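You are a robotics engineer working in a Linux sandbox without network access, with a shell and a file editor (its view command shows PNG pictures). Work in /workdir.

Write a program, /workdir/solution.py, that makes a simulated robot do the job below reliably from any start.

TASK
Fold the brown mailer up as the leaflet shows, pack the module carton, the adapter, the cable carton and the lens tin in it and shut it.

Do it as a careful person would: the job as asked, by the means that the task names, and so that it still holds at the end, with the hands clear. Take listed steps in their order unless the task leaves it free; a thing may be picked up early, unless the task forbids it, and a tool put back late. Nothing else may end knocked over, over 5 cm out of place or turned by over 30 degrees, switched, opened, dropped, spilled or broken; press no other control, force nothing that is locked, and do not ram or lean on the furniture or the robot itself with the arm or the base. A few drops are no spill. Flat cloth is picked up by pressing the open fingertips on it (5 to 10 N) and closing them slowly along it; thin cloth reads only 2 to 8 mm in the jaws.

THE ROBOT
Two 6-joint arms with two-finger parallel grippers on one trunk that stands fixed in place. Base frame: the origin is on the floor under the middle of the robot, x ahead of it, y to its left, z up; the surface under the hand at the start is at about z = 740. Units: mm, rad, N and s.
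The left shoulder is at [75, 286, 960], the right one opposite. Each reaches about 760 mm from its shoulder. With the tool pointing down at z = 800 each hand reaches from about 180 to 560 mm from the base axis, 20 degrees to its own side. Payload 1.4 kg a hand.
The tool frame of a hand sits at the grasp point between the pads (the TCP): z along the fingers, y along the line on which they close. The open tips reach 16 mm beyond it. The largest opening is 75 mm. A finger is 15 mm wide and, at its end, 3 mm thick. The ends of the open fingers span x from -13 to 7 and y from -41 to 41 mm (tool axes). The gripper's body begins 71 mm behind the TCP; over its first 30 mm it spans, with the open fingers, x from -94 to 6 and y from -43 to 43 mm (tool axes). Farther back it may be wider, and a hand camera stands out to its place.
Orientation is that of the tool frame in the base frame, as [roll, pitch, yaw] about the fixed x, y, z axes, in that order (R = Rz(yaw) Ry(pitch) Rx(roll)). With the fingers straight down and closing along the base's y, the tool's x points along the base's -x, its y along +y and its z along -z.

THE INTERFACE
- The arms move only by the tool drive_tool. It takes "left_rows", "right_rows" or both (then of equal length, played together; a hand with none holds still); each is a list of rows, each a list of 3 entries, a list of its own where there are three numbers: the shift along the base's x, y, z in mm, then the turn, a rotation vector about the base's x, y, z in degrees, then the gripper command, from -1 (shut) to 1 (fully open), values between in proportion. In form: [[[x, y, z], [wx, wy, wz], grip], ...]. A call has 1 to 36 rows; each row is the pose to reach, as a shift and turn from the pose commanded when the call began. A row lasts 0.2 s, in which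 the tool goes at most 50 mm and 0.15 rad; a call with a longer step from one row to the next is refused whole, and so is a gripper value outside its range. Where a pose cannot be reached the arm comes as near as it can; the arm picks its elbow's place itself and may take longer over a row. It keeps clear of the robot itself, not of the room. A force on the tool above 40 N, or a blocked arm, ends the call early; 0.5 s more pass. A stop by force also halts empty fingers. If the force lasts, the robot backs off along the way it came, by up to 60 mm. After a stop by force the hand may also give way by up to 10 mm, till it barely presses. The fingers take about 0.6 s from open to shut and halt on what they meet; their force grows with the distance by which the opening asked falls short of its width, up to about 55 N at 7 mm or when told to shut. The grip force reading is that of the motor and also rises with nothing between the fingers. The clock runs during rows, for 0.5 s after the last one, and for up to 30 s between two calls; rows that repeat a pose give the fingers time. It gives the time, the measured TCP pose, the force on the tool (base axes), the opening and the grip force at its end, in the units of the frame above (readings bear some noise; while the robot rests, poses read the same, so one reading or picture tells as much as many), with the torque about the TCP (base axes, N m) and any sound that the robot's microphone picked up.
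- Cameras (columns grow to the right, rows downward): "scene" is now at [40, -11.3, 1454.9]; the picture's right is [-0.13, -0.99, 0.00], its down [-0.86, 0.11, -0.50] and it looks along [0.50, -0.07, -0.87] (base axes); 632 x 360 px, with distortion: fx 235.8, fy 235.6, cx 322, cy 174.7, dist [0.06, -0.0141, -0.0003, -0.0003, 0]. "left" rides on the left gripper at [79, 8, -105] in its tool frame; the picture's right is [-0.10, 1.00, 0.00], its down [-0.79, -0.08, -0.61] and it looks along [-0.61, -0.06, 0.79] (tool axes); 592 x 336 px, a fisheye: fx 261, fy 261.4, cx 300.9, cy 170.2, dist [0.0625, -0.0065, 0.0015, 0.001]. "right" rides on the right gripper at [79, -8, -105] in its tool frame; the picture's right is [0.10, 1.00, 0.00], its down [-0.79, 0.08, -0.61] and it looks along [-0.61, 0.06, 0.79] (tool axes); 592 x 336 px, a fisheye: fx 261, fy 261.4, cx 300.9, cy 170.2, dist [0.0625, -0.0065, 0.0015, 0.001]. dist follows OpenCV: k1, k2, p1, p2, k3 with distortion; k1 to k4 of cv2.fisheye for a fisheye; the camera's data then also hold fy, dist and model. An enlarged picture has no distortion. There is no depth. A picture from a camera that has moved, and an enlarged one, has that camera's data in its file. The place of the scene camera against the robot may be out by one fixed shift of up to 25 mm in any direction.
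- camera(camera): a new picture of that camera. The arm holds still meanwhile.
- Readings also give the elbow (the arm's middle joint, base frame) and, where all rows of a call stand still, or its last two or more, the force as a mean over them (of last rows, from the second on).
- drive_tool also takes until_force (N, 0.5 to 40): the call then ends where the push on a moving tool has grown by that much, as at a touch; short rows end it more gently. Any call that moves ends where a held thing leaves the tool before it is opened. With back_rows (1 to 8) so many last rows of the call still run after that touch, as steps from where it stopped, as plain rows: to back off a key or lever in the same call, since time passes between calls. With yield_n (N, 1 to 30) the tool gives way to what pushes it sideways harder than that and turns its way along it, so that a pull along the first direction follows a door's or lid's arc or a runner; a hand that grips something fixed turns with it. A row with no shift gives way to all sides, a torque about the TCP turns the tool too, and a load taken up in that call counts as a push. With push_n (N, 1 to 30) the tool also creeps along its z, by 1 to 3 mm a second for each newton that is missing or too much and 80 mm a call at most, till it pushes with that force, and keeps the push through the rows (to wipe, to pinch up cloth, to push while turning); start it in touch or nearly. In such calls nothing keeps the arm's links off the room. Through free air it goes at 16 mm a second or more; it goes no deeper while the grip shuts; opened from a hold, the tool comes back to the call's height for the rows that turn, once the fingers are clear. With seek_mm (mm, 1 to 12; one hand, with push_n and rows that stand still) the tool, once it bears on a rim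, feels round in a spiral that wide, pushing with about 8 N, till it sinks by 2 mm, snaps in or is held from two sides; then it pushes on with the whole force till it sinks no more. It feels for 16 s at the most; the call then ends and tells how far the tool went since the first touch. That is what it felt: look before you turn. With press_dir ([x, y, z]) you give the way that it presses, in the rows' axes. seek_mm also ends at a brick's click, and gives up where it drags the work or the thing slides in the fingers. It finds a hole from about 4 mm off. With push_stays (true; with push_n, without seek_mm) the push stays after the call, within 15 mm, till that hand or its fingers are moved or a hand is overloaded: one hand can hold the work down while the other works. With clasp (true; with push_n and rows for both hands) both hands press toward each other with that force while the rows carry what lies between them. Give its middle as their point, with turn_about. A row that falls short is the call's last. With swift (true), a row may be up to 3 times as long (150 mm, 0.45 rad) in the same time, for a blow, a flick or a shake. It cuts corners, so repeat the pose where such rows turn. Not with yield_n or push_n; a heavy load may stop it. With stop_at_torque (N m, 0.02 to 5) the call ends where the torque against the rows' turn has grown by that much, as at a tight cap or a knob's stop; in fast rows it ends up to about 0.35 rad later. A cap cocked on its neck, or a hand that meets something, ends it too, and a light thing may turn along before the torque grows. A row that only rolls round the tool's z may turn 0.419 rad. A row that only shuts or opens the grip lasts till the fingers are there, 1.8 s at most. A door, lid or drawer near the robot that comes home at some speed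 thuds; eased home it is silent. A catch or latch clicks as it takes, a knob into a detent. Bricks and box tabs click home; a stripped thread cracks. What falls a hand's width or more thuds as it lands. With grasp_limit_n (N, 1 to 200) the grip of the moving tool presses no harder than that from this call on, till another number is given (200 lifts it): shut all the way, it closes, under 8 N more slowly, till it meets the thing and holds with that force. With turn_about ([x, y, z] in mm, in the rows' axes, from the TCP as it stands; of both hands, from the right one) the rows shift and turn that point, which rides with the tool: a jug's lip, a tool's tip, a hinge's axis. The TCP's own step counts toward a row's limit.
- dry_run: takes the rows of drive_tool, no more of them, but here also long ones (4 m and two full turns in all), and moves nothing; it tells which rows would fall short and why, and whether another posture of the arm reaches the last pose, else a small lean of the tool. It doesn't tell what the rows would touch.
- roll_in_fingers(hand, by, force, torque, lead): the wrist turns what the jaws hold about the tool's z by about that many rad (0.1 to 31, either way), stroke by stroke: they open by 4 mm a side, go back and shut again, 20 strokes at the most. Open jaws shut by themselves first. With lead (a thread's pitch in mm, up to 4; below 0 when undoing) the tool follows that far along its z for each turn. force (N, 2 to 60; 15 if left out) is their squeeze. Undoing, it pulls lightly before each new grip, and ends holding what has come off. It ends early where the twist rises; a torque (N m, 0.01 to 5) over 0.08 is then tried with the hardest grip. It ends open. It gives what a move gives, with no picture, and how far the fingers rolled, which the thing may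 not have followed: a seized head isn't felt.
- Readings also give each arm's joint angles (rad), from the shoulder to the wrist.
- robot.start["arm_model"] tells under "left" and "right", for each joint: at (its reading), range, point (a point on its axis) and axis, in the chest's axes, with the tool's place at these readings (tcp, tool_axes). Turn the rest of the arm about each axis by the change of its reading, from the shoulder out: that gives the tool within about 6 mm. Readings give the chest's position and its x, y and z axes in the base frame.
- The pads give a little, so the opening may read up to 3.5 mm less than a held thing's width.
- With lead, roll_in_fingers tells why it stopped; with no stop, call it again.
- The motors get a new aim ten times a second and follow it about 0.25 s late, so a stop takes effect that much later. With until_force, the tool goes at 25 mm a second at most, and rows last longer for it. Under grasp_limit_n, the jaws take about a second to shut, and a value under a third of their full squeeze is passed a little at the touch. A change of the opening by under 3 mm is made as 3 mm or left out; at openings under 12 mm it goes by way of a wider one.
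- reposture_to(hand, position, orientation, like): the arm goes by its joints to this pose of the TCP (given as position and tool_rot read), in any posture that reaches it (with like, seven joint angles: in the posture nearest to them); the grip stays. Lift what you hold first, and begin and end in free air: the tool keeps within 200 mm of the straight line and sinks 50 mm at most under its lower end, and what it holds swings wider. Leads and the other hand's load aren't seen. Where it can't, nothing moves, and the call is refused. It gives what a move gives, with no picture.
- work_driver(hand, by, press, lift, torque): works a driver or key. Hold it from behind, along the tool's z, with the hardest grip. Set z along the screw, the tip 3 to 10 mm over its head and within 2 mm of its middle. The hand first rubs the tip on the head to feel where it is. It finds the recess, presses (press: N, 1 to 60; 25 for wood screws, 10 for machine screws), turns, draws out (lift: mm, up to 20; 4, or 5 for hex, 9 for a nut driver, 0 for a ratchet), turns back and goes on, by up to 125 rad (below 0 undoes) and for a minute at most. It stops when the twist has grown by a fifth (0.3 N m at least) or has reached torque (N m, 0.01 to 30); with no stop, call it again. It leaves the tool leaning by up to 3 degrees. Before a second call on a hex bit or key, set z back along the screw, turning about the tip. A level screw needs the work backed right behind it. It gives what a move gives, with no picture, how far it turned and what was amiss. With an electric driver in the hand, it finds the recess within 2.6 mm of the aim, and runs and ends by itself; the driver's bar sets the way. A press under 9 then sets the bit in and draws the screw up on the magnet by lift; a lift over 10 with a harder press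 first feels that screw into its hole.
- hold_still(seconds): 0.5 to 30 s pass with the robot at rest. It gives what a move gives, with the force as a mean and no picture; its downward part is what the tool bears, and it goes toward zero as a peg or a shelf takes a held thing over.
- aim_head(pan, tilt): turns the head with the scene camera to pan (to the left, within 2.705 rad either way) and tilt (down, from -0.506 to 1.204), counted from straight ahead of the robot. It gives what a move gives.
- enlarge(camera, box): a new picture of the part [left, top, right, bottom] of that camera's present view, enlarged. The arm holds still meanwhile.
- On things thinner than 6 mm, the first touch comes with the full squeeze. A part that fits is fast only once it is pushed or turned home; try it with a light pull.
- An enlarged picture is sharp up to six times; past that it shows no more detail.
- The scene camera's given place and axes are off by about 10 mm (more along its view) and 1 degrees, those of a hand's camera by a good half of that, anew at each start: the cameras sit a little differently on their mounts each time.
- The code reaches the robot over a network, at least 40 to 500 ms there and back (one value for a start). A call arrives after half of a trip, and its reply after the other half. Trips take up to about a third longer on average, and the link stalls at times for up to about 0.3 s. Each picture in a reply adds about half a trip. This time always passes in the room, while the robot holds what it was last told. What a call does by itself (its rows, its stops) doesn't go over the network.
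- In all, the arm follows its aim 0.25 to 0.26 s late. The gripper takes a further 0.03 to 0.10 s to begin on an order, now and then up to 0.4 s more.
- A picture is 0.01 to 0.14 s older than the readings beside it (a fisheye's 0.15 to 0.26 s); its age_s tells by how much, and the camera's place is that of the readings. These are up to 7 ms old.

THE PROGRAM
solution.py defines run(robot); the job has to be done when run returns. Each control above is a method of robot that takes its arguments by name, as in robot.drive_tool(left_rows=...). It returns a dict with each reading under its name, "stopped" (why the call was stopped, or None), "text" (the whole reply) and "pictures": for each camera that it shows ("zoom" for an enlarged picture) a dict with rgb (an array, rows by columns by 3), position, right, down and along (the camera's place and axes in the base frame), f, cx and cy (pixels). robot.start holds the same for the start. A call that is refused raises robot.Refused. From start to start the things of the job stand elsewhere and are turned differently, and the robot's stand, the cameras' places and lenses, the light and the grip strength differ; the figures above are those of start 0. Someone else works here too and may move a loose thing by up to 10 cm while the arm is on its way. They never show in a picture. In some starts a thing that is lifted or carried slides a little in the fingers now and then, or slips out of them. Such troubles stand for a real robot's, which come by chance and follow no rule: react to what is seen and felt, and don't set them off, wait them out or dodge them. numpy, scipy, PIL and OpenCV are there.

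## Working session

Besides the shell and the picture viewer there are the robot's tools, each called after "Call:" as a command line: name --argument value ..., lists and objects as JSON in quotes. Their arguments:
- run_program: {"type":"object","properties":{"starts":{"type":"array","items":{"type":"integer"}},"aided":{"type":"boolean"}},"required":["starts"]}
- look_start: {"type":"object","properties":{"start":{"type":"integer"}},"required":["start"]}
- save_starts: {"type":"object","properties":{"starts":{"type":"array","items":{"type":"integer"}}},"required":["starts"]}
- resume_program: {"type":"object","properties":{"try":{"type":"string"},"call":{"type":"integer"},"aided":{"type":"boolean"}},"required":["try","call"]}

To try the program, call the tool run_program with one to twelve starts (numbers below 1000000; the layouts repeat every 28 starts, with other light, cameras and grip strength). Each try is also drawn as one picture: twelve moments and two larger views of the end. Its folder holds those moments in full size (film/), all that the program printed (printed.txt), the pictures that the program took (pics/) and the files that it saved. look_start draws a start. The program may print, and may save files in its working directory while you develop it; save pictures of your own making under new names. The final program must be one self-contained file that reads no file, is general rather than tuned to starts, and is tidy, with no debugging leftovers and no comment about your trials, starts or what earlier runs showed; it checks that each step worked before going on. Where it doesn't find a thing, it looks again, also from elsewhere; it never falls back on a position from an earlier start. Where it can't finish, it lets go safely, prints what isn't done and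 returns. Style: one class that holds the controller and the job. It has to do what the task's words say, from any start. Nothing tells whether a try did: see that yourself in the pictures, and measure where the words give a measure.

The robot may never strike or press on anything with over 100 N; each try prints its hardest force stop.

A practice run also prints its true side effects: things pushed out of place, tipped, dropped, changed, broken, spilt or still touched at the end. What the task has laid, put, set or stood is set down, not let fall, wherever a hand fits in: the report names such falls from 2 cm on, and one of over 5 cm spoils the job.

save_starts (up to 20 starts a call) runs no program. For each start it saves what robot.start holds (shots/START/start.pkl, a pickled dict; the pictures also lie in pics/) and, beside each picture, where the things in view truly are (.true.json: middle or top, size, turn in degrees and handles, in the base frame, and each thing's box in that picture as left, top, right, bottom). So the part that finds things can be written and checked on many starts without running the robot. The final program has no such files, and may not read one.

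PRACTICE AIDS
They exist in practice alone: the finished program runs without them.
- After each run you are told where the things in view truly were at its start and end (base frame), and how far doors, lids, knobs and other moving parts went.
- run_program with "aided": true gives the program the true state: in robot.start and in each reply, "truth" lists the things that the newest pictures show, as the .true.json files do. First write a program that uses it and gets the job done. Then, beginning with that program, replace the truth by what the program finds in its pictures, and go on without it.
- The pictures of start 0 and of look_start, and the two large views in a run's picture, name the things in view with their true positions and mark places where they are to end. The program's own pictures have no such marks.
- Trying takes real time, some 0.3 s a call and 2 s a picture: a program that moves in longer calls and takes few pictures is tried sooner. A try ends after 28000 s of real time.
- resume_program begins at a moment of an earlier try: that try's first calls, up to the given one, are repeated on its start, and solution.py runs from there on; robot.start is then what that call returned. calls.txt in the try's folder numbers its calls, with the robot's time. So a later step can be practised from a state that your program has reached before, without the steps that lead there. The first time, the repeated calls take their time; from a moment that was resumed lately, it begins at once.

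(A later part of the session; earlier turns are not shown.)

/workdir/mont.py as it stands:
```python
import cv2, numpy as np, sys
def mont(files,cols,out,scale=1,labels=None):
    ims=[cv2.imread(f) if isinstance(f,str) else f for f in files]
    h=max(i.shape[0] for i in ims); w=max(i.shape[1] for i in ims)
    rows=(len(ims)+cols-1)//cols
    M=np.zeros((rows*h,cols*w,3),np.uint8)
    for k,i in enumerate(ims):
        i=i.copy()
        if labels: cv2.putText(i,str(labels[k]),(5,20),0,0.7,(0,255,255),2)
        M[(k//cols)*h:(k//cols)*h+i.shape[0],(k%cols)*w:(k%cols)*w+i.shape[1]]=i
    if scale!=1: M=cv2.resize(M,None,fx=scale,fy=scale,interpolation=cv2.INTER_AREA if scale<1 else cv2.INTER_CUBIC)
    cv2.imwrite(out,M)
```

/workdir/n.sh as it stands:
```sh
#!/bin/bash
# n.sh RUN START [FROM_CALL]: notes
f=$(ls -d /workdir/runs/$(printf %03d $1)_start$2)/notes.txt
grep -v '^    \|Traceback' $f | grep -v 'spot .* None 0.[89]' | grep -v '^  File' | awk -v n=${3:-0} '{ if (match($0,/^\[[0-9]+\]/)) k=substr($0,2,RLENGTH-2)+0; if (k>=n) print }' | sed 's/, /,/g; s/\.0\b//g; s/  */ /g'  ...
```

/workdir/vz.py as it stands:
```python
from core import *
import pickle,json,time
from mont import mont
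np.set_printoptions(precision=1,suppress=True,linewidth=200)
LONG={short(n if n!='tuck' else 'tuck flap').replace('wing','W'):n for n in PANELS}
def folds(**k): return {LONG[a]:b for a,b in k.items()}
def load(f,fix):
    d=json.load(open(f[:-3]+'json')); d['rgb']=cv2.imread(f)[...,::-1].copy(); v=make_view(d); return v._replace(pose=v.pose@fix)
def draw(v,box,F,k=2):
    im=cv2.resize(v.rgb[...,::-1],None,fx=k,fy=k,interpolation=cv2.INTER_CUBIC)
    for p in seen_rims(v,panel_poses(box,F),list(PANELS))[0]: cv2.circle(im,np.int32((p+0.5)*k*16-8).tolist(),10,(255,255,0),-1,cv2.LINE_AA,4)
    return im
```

```bash
cd /workdir; ./n.sh 90 106 | head -30; ls runs/090_start106/pics; cat src/b_ctl.py
```

```text
[16] SWAY [0.11,-1.36,-0.52]
[18] SWAY [0.11,-1.36,-0.52]
[20] SWAY [0.01,-1.36,-0.52]
[24] SWAY [-0.14,-1.22,-0.5]
[26] SWAY [-0.14,-1.22,-0.5]
[28] SWAY [-0.14,-1.22,-0.5]
[32] SWAY [-0.79,-0.79,-0.44]
[43] blank change [0,-0.05,-0.04] -0
Given up: the hands' cameras do not see the flat mailer. Not done: looking at the flat mailer; bringing it into place; folding the tray; packing the things; shutting the 
[47] end: box[412,-28,741] -84 t0
000_left.json
000_left.png
000_right.json
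000_right.png
000_scene.json
000_scene.png
003_scene.json
003_scene.png
004_zoom.json
004_zoom.png
006_left.json
006_left.png
007_right.json
007_right.png
010_left.json
010_left.png
011_right.json
011_right.png
013_left.json
013_left.png
014_right.json
014_right.png
017_left.json
017_left.png
018_right.json
018_right.png
020_right.json
020_right.png
022_right.json
022_right.png
026_left.json
026_left.png
027_right.json
027_right.png
029_right.json
029_right.png
031_right.json
031_right.png
035_left.json
035_left.png
036_right.json
036_right.png
038_right.json
038_right.png
040_left.json
040_left.png
041_right.json
041_right.png
044_left.json
044_left.png
045_right.json
045_right.png
048_scene.json
048_scene.png
049_zoom.json
049_zoom.png
055_zoom.json
055_zoom.png
class Packer:
    """The controller of both arms and the job."""

    def __init__(self, robot):
        self.robot = robot
        self.reading = robot.start
        chest = np.array(robot.start["chest position"])
        self.arms = {h: make_arm(robot.start["arm_model"][h], chest) for h in HANDS}
        self.told_mount = {h: invert(self.read_pose(h)) @ make_view(robot.start["pictures"][h]).pose
                           for h in HANDS}
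        self.true, self.mount, self.head_fix = dict(self.arms), dict(self.told_mount), np.eye(4)
        self.sightings, self.placings, self.head = [], [], robot.start["head pan, tilt"]
        self.box, self.home, self.folds = None, None, dict.fromkeys(PANELS, 0)
        self.clicked, self.locked = False, set()
        self.things, self.packed, self.clutter, self.bare = {}, [], None, None
        self.edge, self.wall = None, -465.0
        self.grip = {h: 1.0 for h in HANDS}
        self.sent = {h: forward(self.arms[h], self.read_angles(h)) for h in HANDS}
        self.owed, self.wanted, self.push, self.lead, self.bias = {}, {}, {}, {}, {}
        self.adrift = set()
        self.forget_aims()

    # ------------------------------------------------------------ moving

    def read_angles(self, hand):
        return np.array(self.reading[hand + "_joint angles"])[JOINTS]

    def read_pose(self, hand):
        rotation = Rotation.from_euler("xyz", self.reading[hand + "_tool_rot"]).as_matrix()
        return pose(rotation, self.reading[hand + "_position"]) @ pose(at=(0, 0, TIP))

    def link_angles(self, hand):
        """The readings, less the play by which the upright first joint trails its motor."""
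        return self.read_angles(hand) - np.eye(6)[0] * PLAY * self.lead[hand][0] / LAG[0]

    def tip_at(self, hand, angles):
        return forward(self.true[hand], angles + sag(self.true[hand], angles))

    def actual(self, hand):
        """Where the fingertips are, by the calibrated arm."""
        return self.tip_at(hand, self.link_angles(hand))

    def goal(self, hand):
        """Where the fingertips were last sent."""
        return self.tip_at(hand, self.wanted[hand])

    def miss(self, hand):
        return np.linalg.norm(self.actual(hand)[:3, 3] - self.goal(hand)[:3, 3])

    def forget_aims(self):
        """Lets the next move begin from where the hands are."""
        self.owed = {}
        for hand in HANDS:
            self.wanted[hand] = self.read_angles(hand)
            self.push[hand], self.lead[hand], self.bias[hand] = np.zeros(3), np.zeros(6), np.zeros(6)

    def solve(self, hand, goal, near, margin=0.03, exact=False):
        """Joint readings at which the fingertips are truly at the goal, or None."""
        angles = inverse(self.true[hand], goal, near, margin)
        if angles is None and not exact:
            angles = nearly(self.true[hand], goal, near, margin)
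        return None if angles is None else angles - sag(self.true[hand], angles)

    def plan(self, ways, speed):
        """Rows of (joint angles, push, grip) for each hand, through the ways' stations in step."""
        rows = {h: [] for h in ways}
        state = {h: (self.goal(h), self.push[h], self.grip[h]) for h in ways}
        angles = dict(self.wanted)
        for index in range(max(len(way) for way in ways.values())):
            ends, count = {}, 1
            for hand, way in ways.items():
                station = way[min(index, len(way) - 1)]
                start, push, grip = state[hand]
                ends[hand] = (station.get("pose", start), np.array(station.get("push", push), float),
                              station.get("grip", grip))
                shift, spin = gap_between(start, ends[hand][0])
                need = (np.linalg.norm(shift) + 2 * np.linalg.norm(ends[hand][1] - push)) / speed
                need = max(need, np.linalg.norm(spin) / min(0.11, 0.012 * speed),
                           station.get("rows", 3 * abs(ends[hand][2] - grip) / 2))
                count = max(count, int(np.ceil(need - 1e-6)))
            for hand in ways:
                (start, push, grip), (end, end_push, end_grip) = state[hand], ends[hand]
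                for share in np.arange(1, count + 1) / count:
                    angles[hand] = self.solve(hand, blend(start, end, share), angles[hand])
                    if angles[hand] is None:
                        raise Trouble(f"the {hand} hand cannot reach {np.round(end[:3, 3])}")
                    rows[hand].append((angles[hand], push + (end_push - push) * share,
                                       grip + (end_grip - grip) * share))
                state[hand] = ends[hand]
        return rows

    def reaches(self, hand, *goals):
        """Whether the hand can go through these poses."""
        try:
            self.plan({hand: [dict(pose=goal) for goal in goals]}, 60)
        except Trouble:
            return False
        return True

    def posture(self, hand, goal, margin=0.08, exact=True):
        """Joint readings for a pose anywhere about the table, or None."""
        arm = self.true[hand]
        wrist = carry(goal, WRIST) - arm.points[0]
        seed = np.array([np.arctan2(wrist[1], wrist[0]) * arm.axes[0, 2], 0.9, 1.4, 0.8, 1.57, 0])
        twist = invert(forward(arm, seed)) @ goal
        seed[5] = np.arctan2(twist[1, 0] - twist[0, 1], twist[0, 0] + twist[1, 1]) * (arm.axes[5] @ arm.tip[:3, 2])
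        return self.solve(hand, goal, np.clip(seed, *arm.limits.T), margin, exact)

    def off_wall(self, tip):
        """How far a hand and its wrist keep from the wall at the table's right end, beyond a margin."""
        return min(carry(tip, hand_points(OPENING))[:, 1].min() - 12, carry(tip, WRIST)[1] - 75) - self.wall

    def route(self, hand, goal, heights=None):
        """Stations that lead to a pose by turning all joints evenly, over whatever is in the way."""
        here, start, end = self.goal(hand), self.wanted[hand], self.posture(hand, goal, 0.03, False)
        if end is None:
            raise Trouble(f"the {hand} hand cannot reach {np.round(goal[:3, 3])}")
        count = 2 + int(max(np.linalg.norm(gap_between(here, goal)[0]) / 30, np.abs(end - start).max() / 0.11))
        postures = np.linspace(start, end, count + 1)[1:-1]
        plain = [self.tip_at(hand, angles) for angles in postures]
        way = [raised(place, z - place[2, 3]) for place, z in zip(plain, np.linspace(here[2, 3], goal[2, 3], count + 1)[1:])]
        least = min(0, self.off_wall(here), self.off_wall(goal))
        way = [pose(at=(0, max(0, least - self.off_wall(place)), 0)) @ place for place in way]
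        if heights is not None:
            lifts = maximum_filter1d([max(0, 8 - headroom(heights, place, OPENING, True)) for place in way], 3)
            way = [raised(place, lift) for place, lift in zip(way, lifts)]
        way = [place if self.solve(hand, place, angles, 0.05, True) is not None else spare
               for place, spare, angles in zip(way, plain, postures)]
        return [dict(pose=place) for place in way + [goal]]

    def command(self, hand, angles, push):
        """The pose to ask for: it leads the joints' friction and winds them up for the push."""
        arm = self.arms[hand]
        change = angles - self.wanted[hand]
        self.lead[hand] = np.clip(self.lead[hand] + 3 * change, -LAG, LAG)
        self.bias[hand] = self.bias[hand] * np.exp(-np.abs(change).max() / 0.8)
        self.wanted[hand], self.push[hand] = angles, push
        wind_up = jacobian(arm, angles)[1][:3].T @ push / 1000 / STIFFNESS
        asked = np.clip(angles + self.lead[hand] + self.bias[hand] + wind_up,
                        arm.limits[:, 0] + 0.015, arm.limits[:, 1] - 0.015)
        return forward(arm, asked)

    def move(self, speed=30.0, squeeze=None, **ways):
        """Leads hands through stations, at `speed` mm a row. A station is a dict that may give
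        a pose, a push (N, base axes) to exert there, a grip and a least number of rows."""
        rows = self.plan(ways, speed)
        self.send([{h: (self.command(h, angles, push), grip) for h, (angles, push, grip) in zip(ways, step)}
                   for step in zip(*rows.values())], squeeze)

    def send(self, steps, squeeze):
        """Plays steps, each of which gives some hands a pose to ask for and a grip. Card that
        springs from between the fingers stops the arms, a jolt may make a pressing arm slack and
        a pose may fall a little short: the arms then go on from where they are."""
        for _ in range(len(steps) + 8):
            rows, last, before = [], dict(self.sent), dict(self.sent)
            for index, step in enumerate({**self.owed, **step} for step in steps):
                count = 1 + int(max(span(last[h], end) for h, (end, _) in step.items()))
                rows += [(index, {h: (blend(last[h], end, (k + 1) / count), grip)
                                  for h, (end, grip) in step.items()}) for k in range(count)]
                last.update({h: end for h, (end, _) in step.items()})
            self.drive([row for _, row in rows[:36]], squeeze)
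            why, done = self.reading["stopped"], 36
            short = re.findall(r"(\w+) hand out of reach.*?row (\d+).*?short by ([\d.]+) mm and ([\d.]+)", self.reading["text"])
            self.owed = {h: (self.sent[h], self.grip[h]) for h in HANDS if why or self.slack(h)}
            self.sent.update({h: forward(self.arms[h], self.read_angles(h)) for h in self.owed})
            self.adrift.update(self.owed, (hand for hand, *_ in short))
            if self.owed and not why: self.note('SLACK', list(self.owed))
            if why:
                if "left the tool" not in why:
                    break
                done = int(re.search(r"in row (\d+)", why).group(1)) - 1
            elif short:
                why, done = "a pose is out of reach", int(short[0][1])
                misses = {hand: max(float(mm) / 46, float(rad) / 0.14) for hand, _, mm, rad in short}
                self.note('SHORT', short)
                for hand, (end, self.grip[hand]) in rows[done - 1][1].items():
                    start = rows[done - 2][1][hand][0] if done > 1 else before[hand]
                    self.sent[hand] = blend(end, start, min(1, misses.get(hand, 0) / (span(start, end) + 1e-6)))
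                if max(misses.values()) > 0.75:
                    break
            if done >= len(rows):
                return
            steps = steps[rows[done][0]:]
        self.forget_aims()
        raise Trouble(f"a move was cut short: {why}")

    def slack(self, hand):
        """Whether an arm exerts no force though its command lies far from where it is."""
        lag = np.linalg.norm(gap_between(self.read_pose(hand), self.sent[hand])[0])
        if lag > 25 and np.linalg.norm(self.reading[hand + "_force"]) < 3.5: self.note('LAG', hand, lag, self.push[hand], self.reading[hand + "_force"])
        return lag > (25 if np.linalg.norm(self.push[hand]) > 9 else 50) and np.linalg.norm(self.reading[hand + "_force"]) < 3

    def drive(self, rows, squeeze):
        tables = {"grasp_limit_n": squeeze} if squeeze else {}
        for hand in rows[0]:
            origin = backed(self.sent[hand], TIP)
            gaps = [(*gap_between(origin, backed(row[hand][0], TIP)), row[hand][1]) for row in rows]
            tables[hand + "_rows"] = [[shift.tolist(), np.degrees(spin).tolist(), float(np.clip(grip, -1, 1))]
                                      for shift, spin, grip in gaps]
        self.reading = self.robot.drive_tool(**tables)
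        for hand in rows[0]:
            self.sent[hand], self.grip[hand] = rows[-1][hand]
        self.clicked |= "click" in self.reading["text"]

    def settle(self, hand, within=1.2):
        """Trims the command of a free hand, for the moves to come too, till it is where it was sent."""
        for tolerance in within * np.array([1, 1.1, 1.3, 1.6]):
            if self.miss(hand) < tolerance:
                return
            if self.miss(hand) > 22:
                raise Trouble(f"the {hand} hand is held up")
            error = self.wanted[hand] - self.link_angles(hand)
            error *= 0.06 / max(0.06, np.abs(error).max())
            self.bias[hand] = self.bias[hand] + 0.8 * error
            self.lead[hand] = np.clip(self.lead[hand] + 3 * error, -LAG, LAG)
            self.move(**{hand: [dict(rows=2)]})

    def park(self, spread=400):
        """Lifts the hands and takes them out of the head camera's way."""
        ways = {}
        for hand in HANDS:
            y = max(-SIDE[hand] * spread, min(self.wall + 85, -375))
            aside = pose(aim(-UP, (-1, 0, 0)), (650 - abs(y), y, TABLE + 220))
            if np.linalg.norm(gap_between(self.goal(hand), aside)[0]) > 10:
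                ways[hand] = [dict(station, push=(0, 0, 0)) for station in self.route(hand, aside, self.heights())]
        if ways:
            self.move(speed=45, **ways)
        for hand in HANDS:
            if hand in self.adrift or self.miss(hand) > 14:
                self.anchor(hand)

    def anchor(self, hand):
        """Rows count from the pose last commanded, which is known but roughly after a stop: this sets it anew."""
        tool = backed(self.sent[hand], TIP)
        before = gap_between(self.goal(hand), self.actual(hand))[0]  # dev
        self.reading = self.robot.reposture_to(
            hand=hand, position=tool[:3, 3].tolist(), like=self.reading[hand + "_joint angles"],
            orientation=Rotation.from_matrix(tool[:3, :3]).as_euler("xyz").tolist())
        self.adrift.discard(hand)
        self.note('anchor', hand, before, gap_between(self.goal(hand), self.actual(hand))[0])

    # ------------------------------------------------------------ looking

    def look(self, camera="scene"):
        """A picture with its camera's calibrated pose. A hand that still sways is given time to come to rest."""
        for _ in range(3):
            view = make_view(self.robot.camera(camera=camera)["pictures"][camera])
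            if camera == "scene":
                self.scene = view
                return view._replace(pose=view.pose @ self.head_fix)
            if np.linalg.norm(gap_between(view.pose, self.read_pose(camera) @ self.told_mount[camera])[0]) < 1.2:
                break
            self.note('SWAY', gap_between(view.pose, self.read_pose(camera) @ self.told_mount[camera])[0])
            self.wait(0.5)
        return view._replace(pose=self.actual(camera) @ self.mount[camera])

    def zoom(self, points):
        """An enlarged head picture that holds the points."""
        pixels = project(self.scene, points, self.scene.pose @ self.head_fix)
        height, width = self.scene.rgb.shape[:2]
        middle = (pixels.min(0) + pixels.max(0)) / 2
        half = np.array([width, height]) / 2 * np.clip((np.ptp(pixels, axis=0) / (width, height)).max(), 1 / 6, 1)
        middle = np.clip(middle, half, (width, height) - half)
        box = [int(round(edge)) for edge in np.r_[middle - half, middle + half]]
        view = make_view(self.robot.enlarge(camera="scene", box=box)["pictures"]["zoom"])
        return view._replace(pose=view.pose @ self.head_fix)

    def search_blank(self):
        """The flat blank's rough pose, by matching its shape anywhere on the table."""
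        step, corner, half = 4.0, (-100, -800), 75
        kind = card_map(top_view(self.look(), corner, (1300, 1600), step, TABLE))
        best = (0, None)
        for yaw in range(0, 360, 3):
            corners = carry(pose(rot_z(yaw)), np.c_[OUTLINE, 0 * OUTLINE[:, 0]])
            shape = np.zeros((2 * half + 1,) * 2, np.float32)
            cv2.fillPoly(shape, [np.int32(np.round(corners[:, 1::-1] / step)) + half], 1)
            area = shape.sum()
            shape = 2 * shape - cv2.dilate(shape, np.ones((11, 11)))
            score = cv2.matchTemplate(np.maximum(kind, 0), shape, cv2.TM_CCORR) / area
            cell = np.array(np.unravel_index(score.argmax(), score.shape))
            if score.max() > best[0]:
                at = (cell + half) * step + corner
                best = (score.max(), pose(rot_z(yaw), (*at, TABLE + CARD / 2)))
        return best[1] if best[0] > 0.55 else None

    def inspect(self, loose):
        """Measures where the mailer stands and how far the loose panels are folded."""
        _, rough = match_shadow(self.look(), self.box, self.folds, range(-40, 41, 5), 130)
        change = invert(self.box) @ rough
        moved = np.linalg.norm(change[:2, 3]) > 9 or abs(heading(change)) > 6
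        starts, corners = [self.box, rough][:1 + moved], []
        for box in starts:
            poses = panel_poses(box, self.folds)
            corners += [carry(poses[name], panel.corners) for name, panel in PANELS.items()]
        view = self.zoom(np.vstack([np.vstack(corners) + (margin, margin, 0) for margin in (-35, 35)]))
        score, self.box, self.folds = max((fit_mailer(view, box, self.folds, loose) for box in starts),
                                          key=lambda fit: fit[0])
        self.note('inspect', round(score), 'moved' * int(moved), self.box[:2, 3], heading(self.box), ' '.join(f"{short(n)}={self.folds[n]:.0f}/{self.robot.known.get(short(n), -99):.0f}" for n in loose))

    def around_blank(self, margin=25):
        rim = OUTLINE + margin * unit(OUTLINE - (0, 60))
        return carry(self.box, np.c_[rim, 0 * rim[:, 0]])

    def find_blank(self):
        """Finds the flat blank, with the head turned if need be. Gives the head camera's pose as it is
        told and, in the blank's frame, as it is seen."""
        self.park()
        for pan, down in [(0, 1.0), (0.4, 0.9), (-0.4, 0.9), (0, 0.8)]:
            if np.abs(np.subtract(self.head, (pan, down))).max() > 0.01:
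                self.head, self.reading = (pan, down), self.robot.aim_head(pan=pan, tilt=down)
            self.box = self.search_blank()
            view = None if self.box is None else self.zoom(self.around_blank(45))
            seen = view and locate_camera(view, self.box)
            if seen is not None:
                self.box = level(view.pose @ invert(seen[0]) @ self.box) if self.placings else self.box
                seen = locate_camera(view, self.box)
            if seen is not None:
                return view.pose, invert(self.box) @ seen[0]
        raise Trouble("the flat mailer is not in sight")

    def shoot_blank(self):
        """Pictures of the blank by the hands' cameras, each with its hand and joint angles."""
        middle, shots = carry(self.box, (0, 60, 0)), []
        frame = pose(rot_z(-90), (np.clip(middle[0] - 60, 400, 440), 0.5 * middle[1], TABLE))
        for inward, ahead, spin, u, v, w in SURVEY:
            goals = {h: frame @ pose(tilt(h, inward, ahead, spin), (SIDE[h] * u, v, w)) for h in HANDS}
            ways = {h: [dict(pose=goal, grip=1), dict(rows=2)] for h, goal in goals.items() if self.reaches(h, goal)}
            if ways:
                self.move(**ways)
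            shots += [(h, self.look(h), self.link_angles(h)) for h in ways]
        return shots

    def calibrate(self):
        """Finds the arms' errors and the cameras' seats from views of the blank, while that lies still."""
        told, seen = self.find_blank()
        for _ in range(4):
            shots, before = self.shoot_blank(), told @ invert(seen)
            told, seen = self.find_blank()
            change = invert(before) @ told @ invert(seen)
            self.note('blank change', change[:3, 3], heading(change))
            if np.linalg.norm(change[:2, 3]) < 3 and abs(heading(change)) < 1:
                break
        self.placings.append(self.box)
        earlier = list(self.sightings)
        for search in (True, False):
            self.sightings = list(earlier)
            for hand, view, angles in shots:
                found = locate_camera(view._replace(pose=self.tip_at(hand, angles) @ self.mount[hand]), self.box, search)
                if found is not None:
                    weight = np.linalg.inv(np.linalg.cholesky(found[1] / 2 + np.diag([0.3] * 3 + [0.001] * 3) ** 2))
                    self.sightings.append((hand, angles, len(self.placings) - 1, invert(found[0]) @ self.box, weight))
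            if min(sum(sighting[0] == h for sighting in self.sightings) for h in HANDS) < 4:
                raise Trouble("the hands' cameras do not see the flat mailer")
            self.fit_calibration()
        self.head_fix = self.head_fix @ invert(told) @ self.box @ seen

    def fit_calibration(self):
        own = np.r_[[0.008] * 3, [0.04] * 3, 12, 4, 5, 0.005, 0.015, 0.005, 4, 4, 9, [0.007] * 3]
        spread = np.r_[own, own, [30, 30, 0.05] * len(self.placings)]
        sagged = [angles + sag(self.true[hand], angles) for hand, angles, *_ in self.sightings]

        def unpack(x):
            errors = dict(zip(HANDS, x[:36].reshape(2, 18)))
            return ({h: corrected(self.arms[h], errors[h]) for h in HANDS},
                    {h: self.told_mount[h] @ nudge(errors[h][12:]) for h in HANDS},
                    [blank @ nudge([u, v, 0, 0, 0, yaw]) for blank, (u, v, yaw) in zip(self.placings, x[36:].reshape(-1, 3))])

        def misfit(x):
            (arms, mounts, blanks), parts = unpack(x), [x / spread]
            for (hand, _, placing, seen, weight), angles in zip(self.sightings, sagged):
                error = seen @ invert(blanks[placing]) @ forward(arms[hand], angles) @ mounts[hand]
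                parts.append(weight @ np.r_[error[:3, 3], cv2.Rodrigues(error[:3, :3])[0].ravel()])
            return np.concatenate(parts)

        start = least_squares(misfit, 0 * spread, x_scale=spread, max_nfev=4).x
        fit = least_squares(misfit, start, x_scale=spread, loss="soft_l1", f_scale=2, ftol=1e-3)
        self.true, self.mount, self.placings = unpack(fit.x)
        self.box = self.placings[-1]
        self.note('calibration', len(self.sightings), fit.fun[len(spread):].std(), np.degrees(fit.x[3:6]), np.degrees(fit.x[21:24]), self.box[:2, 3], heading(self.box))
```

```bash
cd /workdir; cat src/a_head.py
```

```text
"""Folds a roll-end mailer from its flat blank, packs four things in it and shuts it.

Lengths are in mm and angles in degrees, but for joint angles and rotation vectors (rad).
A pose is a 4x4 matrix. A hand's pose is that of its fingertips. The mailer's frame has its
origin in the middle of the floor panel, u along the front wall, v toward the lid and w up.
"""
import re
from collections import namedtuple
from contextlib import suppress
from itertools import islice, product

import cv2
import numpy as np
from scipy.ndimage import center_of_mass, maximum_filter1d
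from scipy.optimize import least_squares
from scipy.spatial.transform import Rotation

HANDS = ("left", "right")
SIDE = {"left": -1, "right": 1}
OTHER = {"left": "right", "right": "left"}
JOINTS = [0, 1, 3, 4, 5, 6]
TIP = 16.0
TABLE = 740.0
LAG = np.radians([0.33, 0.45, 0.45, 0.45, 0.4, 0.35])     # a joint trails its command by this much
PLAY = 0.0022                                             # rad, in each gear
STIFFNESS = np.array([80.0, 80.0, 80.0, 10.0, 10.0, 10.0])  # N m / rad, of the motors
FLEX = np.array([0.69, 0.69, 0.69, 6.2, 6.2, 6.2]) / 1000   # rad / N m, of the gears
WEIGHTS = np.array([14.4, 9.6, 4.6, 3.9, 7.8])              # N, of the links from the upper arm out
OPENING = 76.0
WRIST = (-44, 0, -183)                                     # in the hand's frame
CARD = 3.0
UP = np.array([0, 0, 1.0])

HALF_OUTLINE = [
    (0, -102.8), (5.5, -104.3), (9.5, -108.3), (11, -113.8), (95, -113.8), (95, -112.2),
    (121.6, -110.3), (146.3, -96.3), (146.3, -63), (142.8, -59.3), (142.8, -58), (156.2, -58),
    (156.2, -53.8), (218, -50.8), (218, -41), (220.8, -38.5), (220.8, -21), (218, -18.5),
    (218, 18.5), (220.8, 21), (220.8, 38.5), (218, 41), (218, 50.8), (156.2, 53.8), (156.2, 58),
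    (142.8, 58), (142.8, 59.3), (146.3, 63), (146.3, 96.5), (121.6, 110.6), (95, 112.5),
    (95, 114.7), (87.3, 114.7), (87.3, 117.3), (94.8, 118.4), (102.8, 122.2), (110.6, 128.2),
    (120.2, 138.6), (127.4, 148.8), (135.6, 163.4), (135.6, 200.6), (87.3, 217.8), (87.3, 224.2),
    (82.3, 224.2), (82.3, 254), (80.6, 263), (76, 270), (69.6, 274.4), (61, 276.2)]
OUTLINE = np.array(HALF_OUTLINE + [(-u, v) for u, v in HALF_OUTLINE[:0:-1]], float)
STANDING = {"front wall": (74, 100), "back wall": (70, 100)}  # their folds till the sides are locked
BLANK_MIDDLE, BLANK_RADIUS = np.array([0, 56.0, 0]), 145.0

# Where the hands look at the blank from: inward, ahead and spin as in tilt(), then u, v and w.
SURVEY = [(40, -10, -60, 200, -70, 80), (0, -10, 0, 130, -50, 100), (-10, 10, 110, 180, -110, 80),
          (60, -10, 80, 160, 10, 80), (60, -10, 30, 120, 60, 90), (50, 40, -20, 130, -10, 90),
          (10, 60, -10, 130, 30, 80), (20, 70, 80, 180, 80, 170)]

Arm = namedtuple("Arm", "at limits points axes tip")
View = namedtuple("View", "rgb pose focal centre dist model")
Crease = namedtuple("Crease", "origin out up")
Panel = namedtuple("Panel", "parent crease corners sides rim along")
Thing = namedtuple("Thing", "size paint round hand berth")
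Body = namedtuple("Body", "size round place")
Grasp = namedtuple("Grasp", "frame tip width")
Push = namedtuple("Push", "landing bearing length shift turn")

# Colours as logarithms of red and of blue over green, less those of the mat.
PAINTS = {"mat": (0, 0), "card": (0.44, -0.12), "white": (0.25, 0.18), "blue": (-0.18, 0.58),
          "yellow": (0.38, -0.8), "green": (-0.26, -0.18), "red": (1.0, 0.1)}
DARK, HIDDEN = len(PAINTS), len(PAINTS) + 1
THINGS = {"module carton": Thing((42, 66, 24), "white", False, "left", (-34, 26)),
          "adapter": Thing((40, 58, 18), "blue", False, "left", (-27, -21)),
          "cable carton": Thing((38, 58, 17), "yellow", False, "right", (36, 27)),
          "lens tin": Thing((38, 38, 20), "green", True, "right", (36, -19))}

# Where the hands come near the table while they fold, in the mailer's frame.
HALF_ELBOW_ROOM = [(320, -170), (320, -75), (262, -75), (262, 130), (160, 130), (160, 290)]
MAP_CORNER, MAP_SIZE, MAP_STEP = np.array([150, -650]), (700, 1300), 2.5


class Trouble(Exception):
    """A step cannot be done."""


# ---------------------------------------------------------------- poses

def turn(vector):
    return cv2.Rodrigues(np.asarray(vector, float))[0]


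def turn_vector(rotation):
    return Rotation.from_matrix(rotation).as_rotvec()


def rot_x(degrees):
    return turn([np.radians(degrees), 0, 0])


def rot_y(degrees):
    return turn([0, np.radians(degrees), 0])


def rot_z(degrees):
    return turn([0, 0, np.radians(degrees)])


def pose(rotation=np.eye(3), at=(0, 0, 0)):
    matrix = np.eye(4)
    matrix[:3, :3], matrix[:3, 3] = rotation, at
    return matrix


def invert(matrix):
    return pose(matrix[:3, :3].T, -matrix[:3, :3].T @ matrix[:3, 3])


def carry(matrix, points):
    return np.asarray(points, float) @ matrix[:3, :3].T + matrix[:3, 3]


def nudge(six):
    return pose(turn(six[3:6]), six[:3])


def slide(u, v, degrees):
    return pose(rot_z(degrees), (u, v, 0))


def gap_between(start, end):
    """Shift and rotation vector that lead from one pose to another."""
    return end[:3, 3] - start[:3, 3], turn_vector(end[:3, :3] @ start[:3, :3].T)


def blend(start, end, share):
    shift, spin = gap_between(start, end)
    return pose(turn(spin * share) @ start[:3, :3], start[:3, 3] + shift * share)


def span(start, end):
    """How many rows it takes the robot at least to move a hand from one pose to another."""
    shift, spin = gap_between(backed(start, TIP), backed(end, TIP))
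    return max(np.linalg.norm(shift) / 46, np.linalg.norm(spin) / 0.14)


def squared(matrix):
    left, _, right = np.linalg.svd(matrix)
    return left @ right


def unit(vector):
    vector = np.asarray(vector, float)
    return vector / (np.linalg.norm(vector, axis=-1, keepdims=True) + 1e-12)


def heading(matrix):
    return np.degrees(np.arctan2(matrix[1, 0], matrix[0, 0]))


def level(matrix):
    """The nearest pose of a card that lies on the table."""
    return pose(rot_z(heading(matrix)), (*matrix[:2, 3], TABLE + CARD / 2))


def wrap(degrees):
    return (degrees + 180) % 360 - 180


def aim(along, camera_side):
    """Hand rotation with the fingers along one direction and the camera toward another."""
    z = unit(along)
    y = unit(np.cross(z, camera_side))
    return np.column_stack([np.cross(y, z), y, z])


def lean(degrees, toward, camera_side=None):
    """Hand rotation with the fingers off plumb, pointing to a bearing counted from v toward -u.
    The camera is level with the fingers on the robot's side, if no other side is given."""
    if camera_side is None:
        camera_side = rot_z(toward) @ (-np.sign(toward), 0, 0)
    return aim(rot_z(toward) @ rot_x(degrees) @ (0, 0, -1), camera_side)


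def tilt(hand, inward, ahead, spin=0):
    """Hand rotation in the mailer's frame: from plumb with the camera toward the robot, the camera
    is spun to the hand's own side, and the fingers are pointed ahead and toward the middle."""
    s = SIDE[hand]
    return rot_y(s * inward) @ rot_x(ahead) @ rot_z(s * spin) @ aim((0, 0, -1), (0, -1, 0))


def swung(crease, degrees):
    """Direction from a crease along its panel at that fold, and the way the panel moves there."""
    c, s = np.cos(np.radians(degrees)), np.sin(np.radians(degrees))
    out, up = np.array(crease.out, float), np.array(crease.up, float)
    return c * out + s * up, c * up - s * out


def grip_for(gap):
    return min(1, 2 * gap / OPENING - 1)


def backed(tip, distance):
    return tip @ pose(at=(0, 0, -distance))


def raised(place, height):
    return pose(at=(0, 0, height)) @ place


def hand_points(gap):
    """Points all over the fingers, the gripper's body and the camera, in the hand's frame."""
    sections = [(0, 6, 3), (12, 16, 4.5), (21, 24, 6), (32, 34, 9), (41, 44, 12), (52, 56, 16), (68, 94, 22)]
    fingers = [(x, side * (gap / 2 + y), -z) for z, width, thickness in sections
               for x in np.linspace(-width, 6, 2 + width // 14) for y in (0, thickness) for side in (1, -1)]
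    body = [(x, y, -z) for x in range(-94, 7, 20) for y in np.linspace(-43, 43, 6) for z in (82, 111)]
    camera = [(x, y, -z) for x in (75, 97) for y in (-20, 0, 20) for z in (122, 146)]
    return np.array(fingers + body + camera)


def tip_corner(rotation, direction):
    """The point of the shut fingers' end that is foremost in a direction, in the hand's frame."""
    return np.clip(5 * np.asarray(direction, float) @ rotation, -1, 1) * (6, 3, 0)


def pad_tip(rotation, grip, side):
    """The end of the pad of that finger which is on the given side, in the hand's frame."""
    return np.array([0, np.sign(rotation[:, 1] @ side) * (grip + 1) * OPENING / 4, 0])


# ---------------------------------------------------------------- arms

def make_arm(model, chest):
    tool = pose(squared(np.array(model["tool_axes"]).T), np.add(model["tcp"], chest))
    return Arm(np.array(model["at"])[JOINTS], np.array(model["range"])[JOINTS],
               np.array(model["point"])[JOINTS] + chest, unit(np.array(model["axis"])[JOINTS]),
               tool @ pose(at=(0, 0, TIP)))


def chain(arm, angles):
    """Fingertip pose, and a point on and the direction of each joint's axis."""
    link, points, axes = np.eye(4), np.empty((6, 3)), np.empty((6, 3))
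    for i in range(6):
        points[i], axes[i] = carry(link, arm.points[i]), link[:3, :3] @ arm.axes[i]
        rotation = turn(arm.axes[i] * (angles[i] - arm.at[i]))
        link = link @ pose(rotation, arm.points[i] - rotation @ arm.points[i])
    return link @ arm.tip, points, axes


def forward(arm, angles):
    return chain(arm, angles)[0]


def jacobian(arm, angles):
    tip, points, axes = chain(arm, angles)
    return tip, np.vstack([np.cross(axes, tip[:3, 3] - points).T, axes.T])


def sag(arm, angles):
    """How far the links' weight turns each joint beyond its motor."""
    tip, points, axes = chain(arm, angles)
    centres = np.vstack([(points[1:4] + points[2:5]) / 2, carry(tip, [WRIST, (-38, 0, -129)])])
    borne = np.triu(np.ones((6, 5)), -1) * WEIGHTS
    lever = (borne @ centres - borne.sum(1)[:, None] * points) / 1000
    torque = axes[:, 1] * lever[:, 0] - axes[:, 0] * lever[:, 1]
    return FLEX * torque + PLAY * np.tanh(torque / 0.06)


def digging(arm, angles, way):
    """How many newtons a drag of one newton adds to the push of a fingertip that slides this way on the table."""
    jac = jacobian(arm, angles)[1][:3]
    give = jac / STIFFNESS @ jac[2]
    return way @ give / give[2]


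def corrected(arm, errors):
    """The arm with its joints' zeros and the seat of its base put right."""
    middle = pose(at=(400, 0, 800))
    seat = middle @ nudge(errors[6:12]) @ invert(middle)
    return Arm(arm.at - errors[:6], arm.limits, carry(seat, arm.points), arm.axes @ seat[:3, :3].T,
               seat @ arm.tip)


def joint_room(arm, margin):
    """The joints' ranges less a margin; the elbow stays a little bent."""
    low, high = arm.limits[:, 0] + margin, arm.limits[:, 1] - margin
    low[2] = 0.3 + margin
    return low, high


def inverse(arm, goal, angles, margin=0.03):
    """Joint angles near the given ones that reach the goal, or None."""
    weight = np.array([1, 1, 1, 200, 200, 200.0])
    low, high = joint_room(arm, margin)
    for _ in range(40):
        tip, jac = jacobian(arm, angles)
        error = np.concatenate(gap_between(tip, goal)) * weight
        if np.abs(error).max() < 0.05:
            return angles
        jac = jac * weight[:, None]
        step = np.linalg.solve(jac.T @ jac + 25 * np.eye(6), jac.T @ error)
        angles = np.clip(angles + step * min(1, 0.4 / np.abs(step).max()), low, high)
    return None


def nearly(arm, goal, angles, margin=0.03):
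    """Joint angles that bring the fingertips to the goal with the hand up to 12 degrees off, or None."""
    room = joint_room(arm, margin)
    fit = least_squares(lambda x: np.concatenate(gap_between(forward(arm, x), goal)) * (1, 1, 1, 20, 20, 20),
                        np.clip(angles, *room), bounds=room, max_nfev=30)
    return fit.x if np.linalg.norm(fit.fun[:3]) < 1 and np.linalg.norm(fit.fun[3:]) < 4.2 else None


# ---------------------------------------------------------------- pictures

def make_view(picture):
    axes = squared(np.array([picture["right"], picture["down"], picture["along"]], float).T)
    return View(picture["rgb"], pose(axes, picture["position"]),
                np.array([picture["f"], picture.get("fy", picture["f"])]),
                np.array([picture["cx"], picture["cy"]]), picture.get("dist"), picture.get("model"))


def project(view, points, camera=None):
    """Pixels of points in the base frame."""
    local = carry(invert(view.pose if camera is None else camera), points)
    k = view.dist
    if view.model == "fisheye":
        radius = np.hypot(local[..., 0], local[..., 1]) + 1e-9
        t = np.arctan2(radius, local[..., 2])
        bent = t * (1 + t**2 * (k[0] + t**2 * (k[1] + t**2 * (k[2] + t**2 * k[3]))))
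        flat = local[..., :2] * (bent / radius)[..., None]
    else:
        flat = local[..., :2] / np.maximum(local[..., 2:], 1e-3)
        if view.model:
            r2 = np.minimum((flat**2).sum(-1, keepdims=True), 4)
            flat = flat * (1 + k[0] * r2 + k[1] * r2**2 + k[4] * r2**3)
    return flat * view.focal + view.centre


def sample(image, pixels):
    pixels = np.clip(pixels, -1e4, 1e4).astype(np.float32)
    return cv2.remap(image, pixels[..., 0], pixels[..., 1], cv2.INTER_LINEAR)


def top_view(view, corner, size, step, height):
    """The picture laid on a level plane; rows run along x and columns along y."""
    x, y = np.meshgrid(np.arange(0, size[0], step), np.arange(0, size[1], step), indexing="ij")
    grid = np.stack([x + corner[0], y + corner[1], np.full(x.shape, height)], -1)
    return sample(view.rgb, project(view, grid))


def card_map(rgb):
    """+1 on brown card, -1 on the green mat, 0 elsewhere."""
    r, g, b = np.moveaxis(rgb.astype(np.float32), -1, 0)
    total = r + g + b + 30
    brown = ((r - g) / total > 0.015) & ((g - b) / total > 0.02) & (b > 0.35 * r) & (total > 150)
    green = ((g - r) / total > 0.03) & (g > b) & (total > 110)
    return brown.astype(np.float32) - green


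def outline_marks(polygon, step=5.0):
    """Points along an anticlockwise outline, with its direction and outward normal there."""
    points, along = [], []
    for start, end in zip(polygon, np.roll(polygon, -1, 0)):
        length = np.linalg.norm(end - start)
        if length >= 7:
            count = max(1, int((length - 3) / step))
            shares = (1.5 + (length - 3) * (np.arange(count) + 0.5) / count) / length
            points += [start + (end - start) * share for share in shares]
            along += [(end - start) / length] * count
    points, along = np.array(points), np.array(along)
    zero = np.zeros(len(points))
    return np.c_[points, zero], np.c_[along, zero], np.c_[along[:, 1], -along[:, 0], zero]


def find_card_edges(view, points, along, outward, reach):
    """Looks across each expected edge for a step from card to mat."""
    pixels = project(view, points)
    tangent = project(view, points + along) - pixels
    normal = unit(np.c_[tangent[:, 1], -tangent[:, 0]])
    normal *= np.sign((normal * (project(view, points + outward) - pixels)).sum(1))[:, None]
    steps = np.arange(-reach - 4, reach + 4.01, 0.5)
    image = cv2.GaussianBlur(view.rgb.astype(np.float32), (0, 0), 0.7)
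    strip = sample(image, pixels[:, None] + normal[:, None] * steps[None, :, None])
    kind = card_map(strip)
    fall = strip[:, 6:-10, 0] - strip[:, 10:-6, 0]
    score = fall / (strip[:, 6:-10, 0] + 20) * (kind[:, 2:-14] > 0) * (kind[:, 16:] < 0)
    rows, best = np.arange(len(points)), score.argmax(1)
    found = (score[rows, best] > 0.05) & (best > 0) & (best < score.shape[1] - 1)
    best = np.clip(best, 1, score.shape[1] - 2)
    a, b, c = (fall[rows, best + k] for k in (-1, 0, 1))
    offset = steps[8:-8][best] + 0.5 * np.clip(0.5 * (a - c) / np.minimum(a - 2 * b + c, -1e-6), -1, 1)
    return found, (pixels + normal * offset[:, None])[found], normal[found]


def blank_marks(blank):
    points, along, outward = outline_marks(OUTLINE)
    return (carry(blank, points + (0, 0, CARD / 2)), along @ blank[:3, :3].T,
            outward @ blank[:3, :3].T)


def locate_camera(view, blank, search=True):
    """The camera's pose as the flat blank shows it, with the covariance of that; or None."""
    points, along, outward = blank_marks(blank)
    kind = cv2.GaussianBlur(card_map(view.rgb), (0, 0), 2)
    probes = np.stack([points - 7 * outward, points + 7 * outward])
    swings = np.radians(np.arange(-12, 12.1, 1.5))

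    def contrast(camera):
        inside, outside = sample(kind, project(view, probes, camera))
        return (np.maximum(inside, 0) * np.maximum(-outside, 0)).sum()

    if search:
        view = view._replace(pose=max((view.pose @ pose(turn([a, b, c])) for a in swings for b in swings
                                       for c in swings[4:-4:2]), key=contrast))
    for reach in np.array([14, 10, 6, 3, 3]) * max(1, view.focal[0] / 400):
        found, pixels, normal = find_card_edges(view, points, along, outward, round(reach))
        if found.sum() < 50:
            return None

        def misfit(six):
            seen = project(view, points[found], view.pose @ nudge(six))
            return np.r_[((seen - pixels) * normal).sum(1), six[:3] * 0.03, six[3:] * 6]

        fit = least_squares(misfit, np.zeros(6), loss="cauchy", f_scale=max(0.5, reach / 6),
                            x_scale=[1, 1, 1, 0.01, 0.01, 0.01])
        view = view._replace(pose=view.pose @ nudge(fit.x))
    if np.median(np.abs(fit.fun)) > 0.5:
        return None
    return view.pose, np.linalg.inv(fit.jac.T @ fit.jac + 1e-6 * np.eye(6))
```

```bash
cd /workdir; cat ld.py; python3 -c "
import mont,glob
d='runs/090_start106/pics/'
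fs=[d+x+'.png' for x in ['003_scene','004_zoom','006_left','007_right','010_left','011_right','013_left','014_right','017_left','022_right','026_left','031_right']]
mont.mont(fs,3,'m.png')"
```

```text
from vz import *
import glob
def state(run,start,mark):
    n,d=pickle.load(open(f'runs/{run:03d}_start{start}/mark_{mark}.pkl','rb'))
    p=Packer.__new__(Packer); p.__dict__.update(d)
    class R: n=0; known={}; fresh={}; truth=[]
    p.robot=R()
    p.arms={h:Arm(*a) for h,a in p.arms.items()}; p.true={h:Arm(*a) for h,a in p.true.items()}; p.scene=View(*p.scene); revive(p)
    return p
def pics(run,start):
    """call number -> picture file"""
    L=pickle.load(open(f'runs/{run:03d}_start{start}/log.pkl','rb'))
    calls=[n for n,name,k,r in L if name in('camera','enlarge')]
    fs=[f for f in sorted(glob.glob(f'runs/{run:03d}_start{start}/pics/*.png'),key=lambda f:int(f.split('/')[-1].split('_')[0])) if not f.split('/')[-1].startswith('000')]
    return L,calls,fs
COL=np.array([(60,160,60),(60,100,150),(255,255,255),(255,80,0),(0,230,230),(0,255,0),(0,0,255),(0,0,0),(200,0,200)],np.uint8)
```

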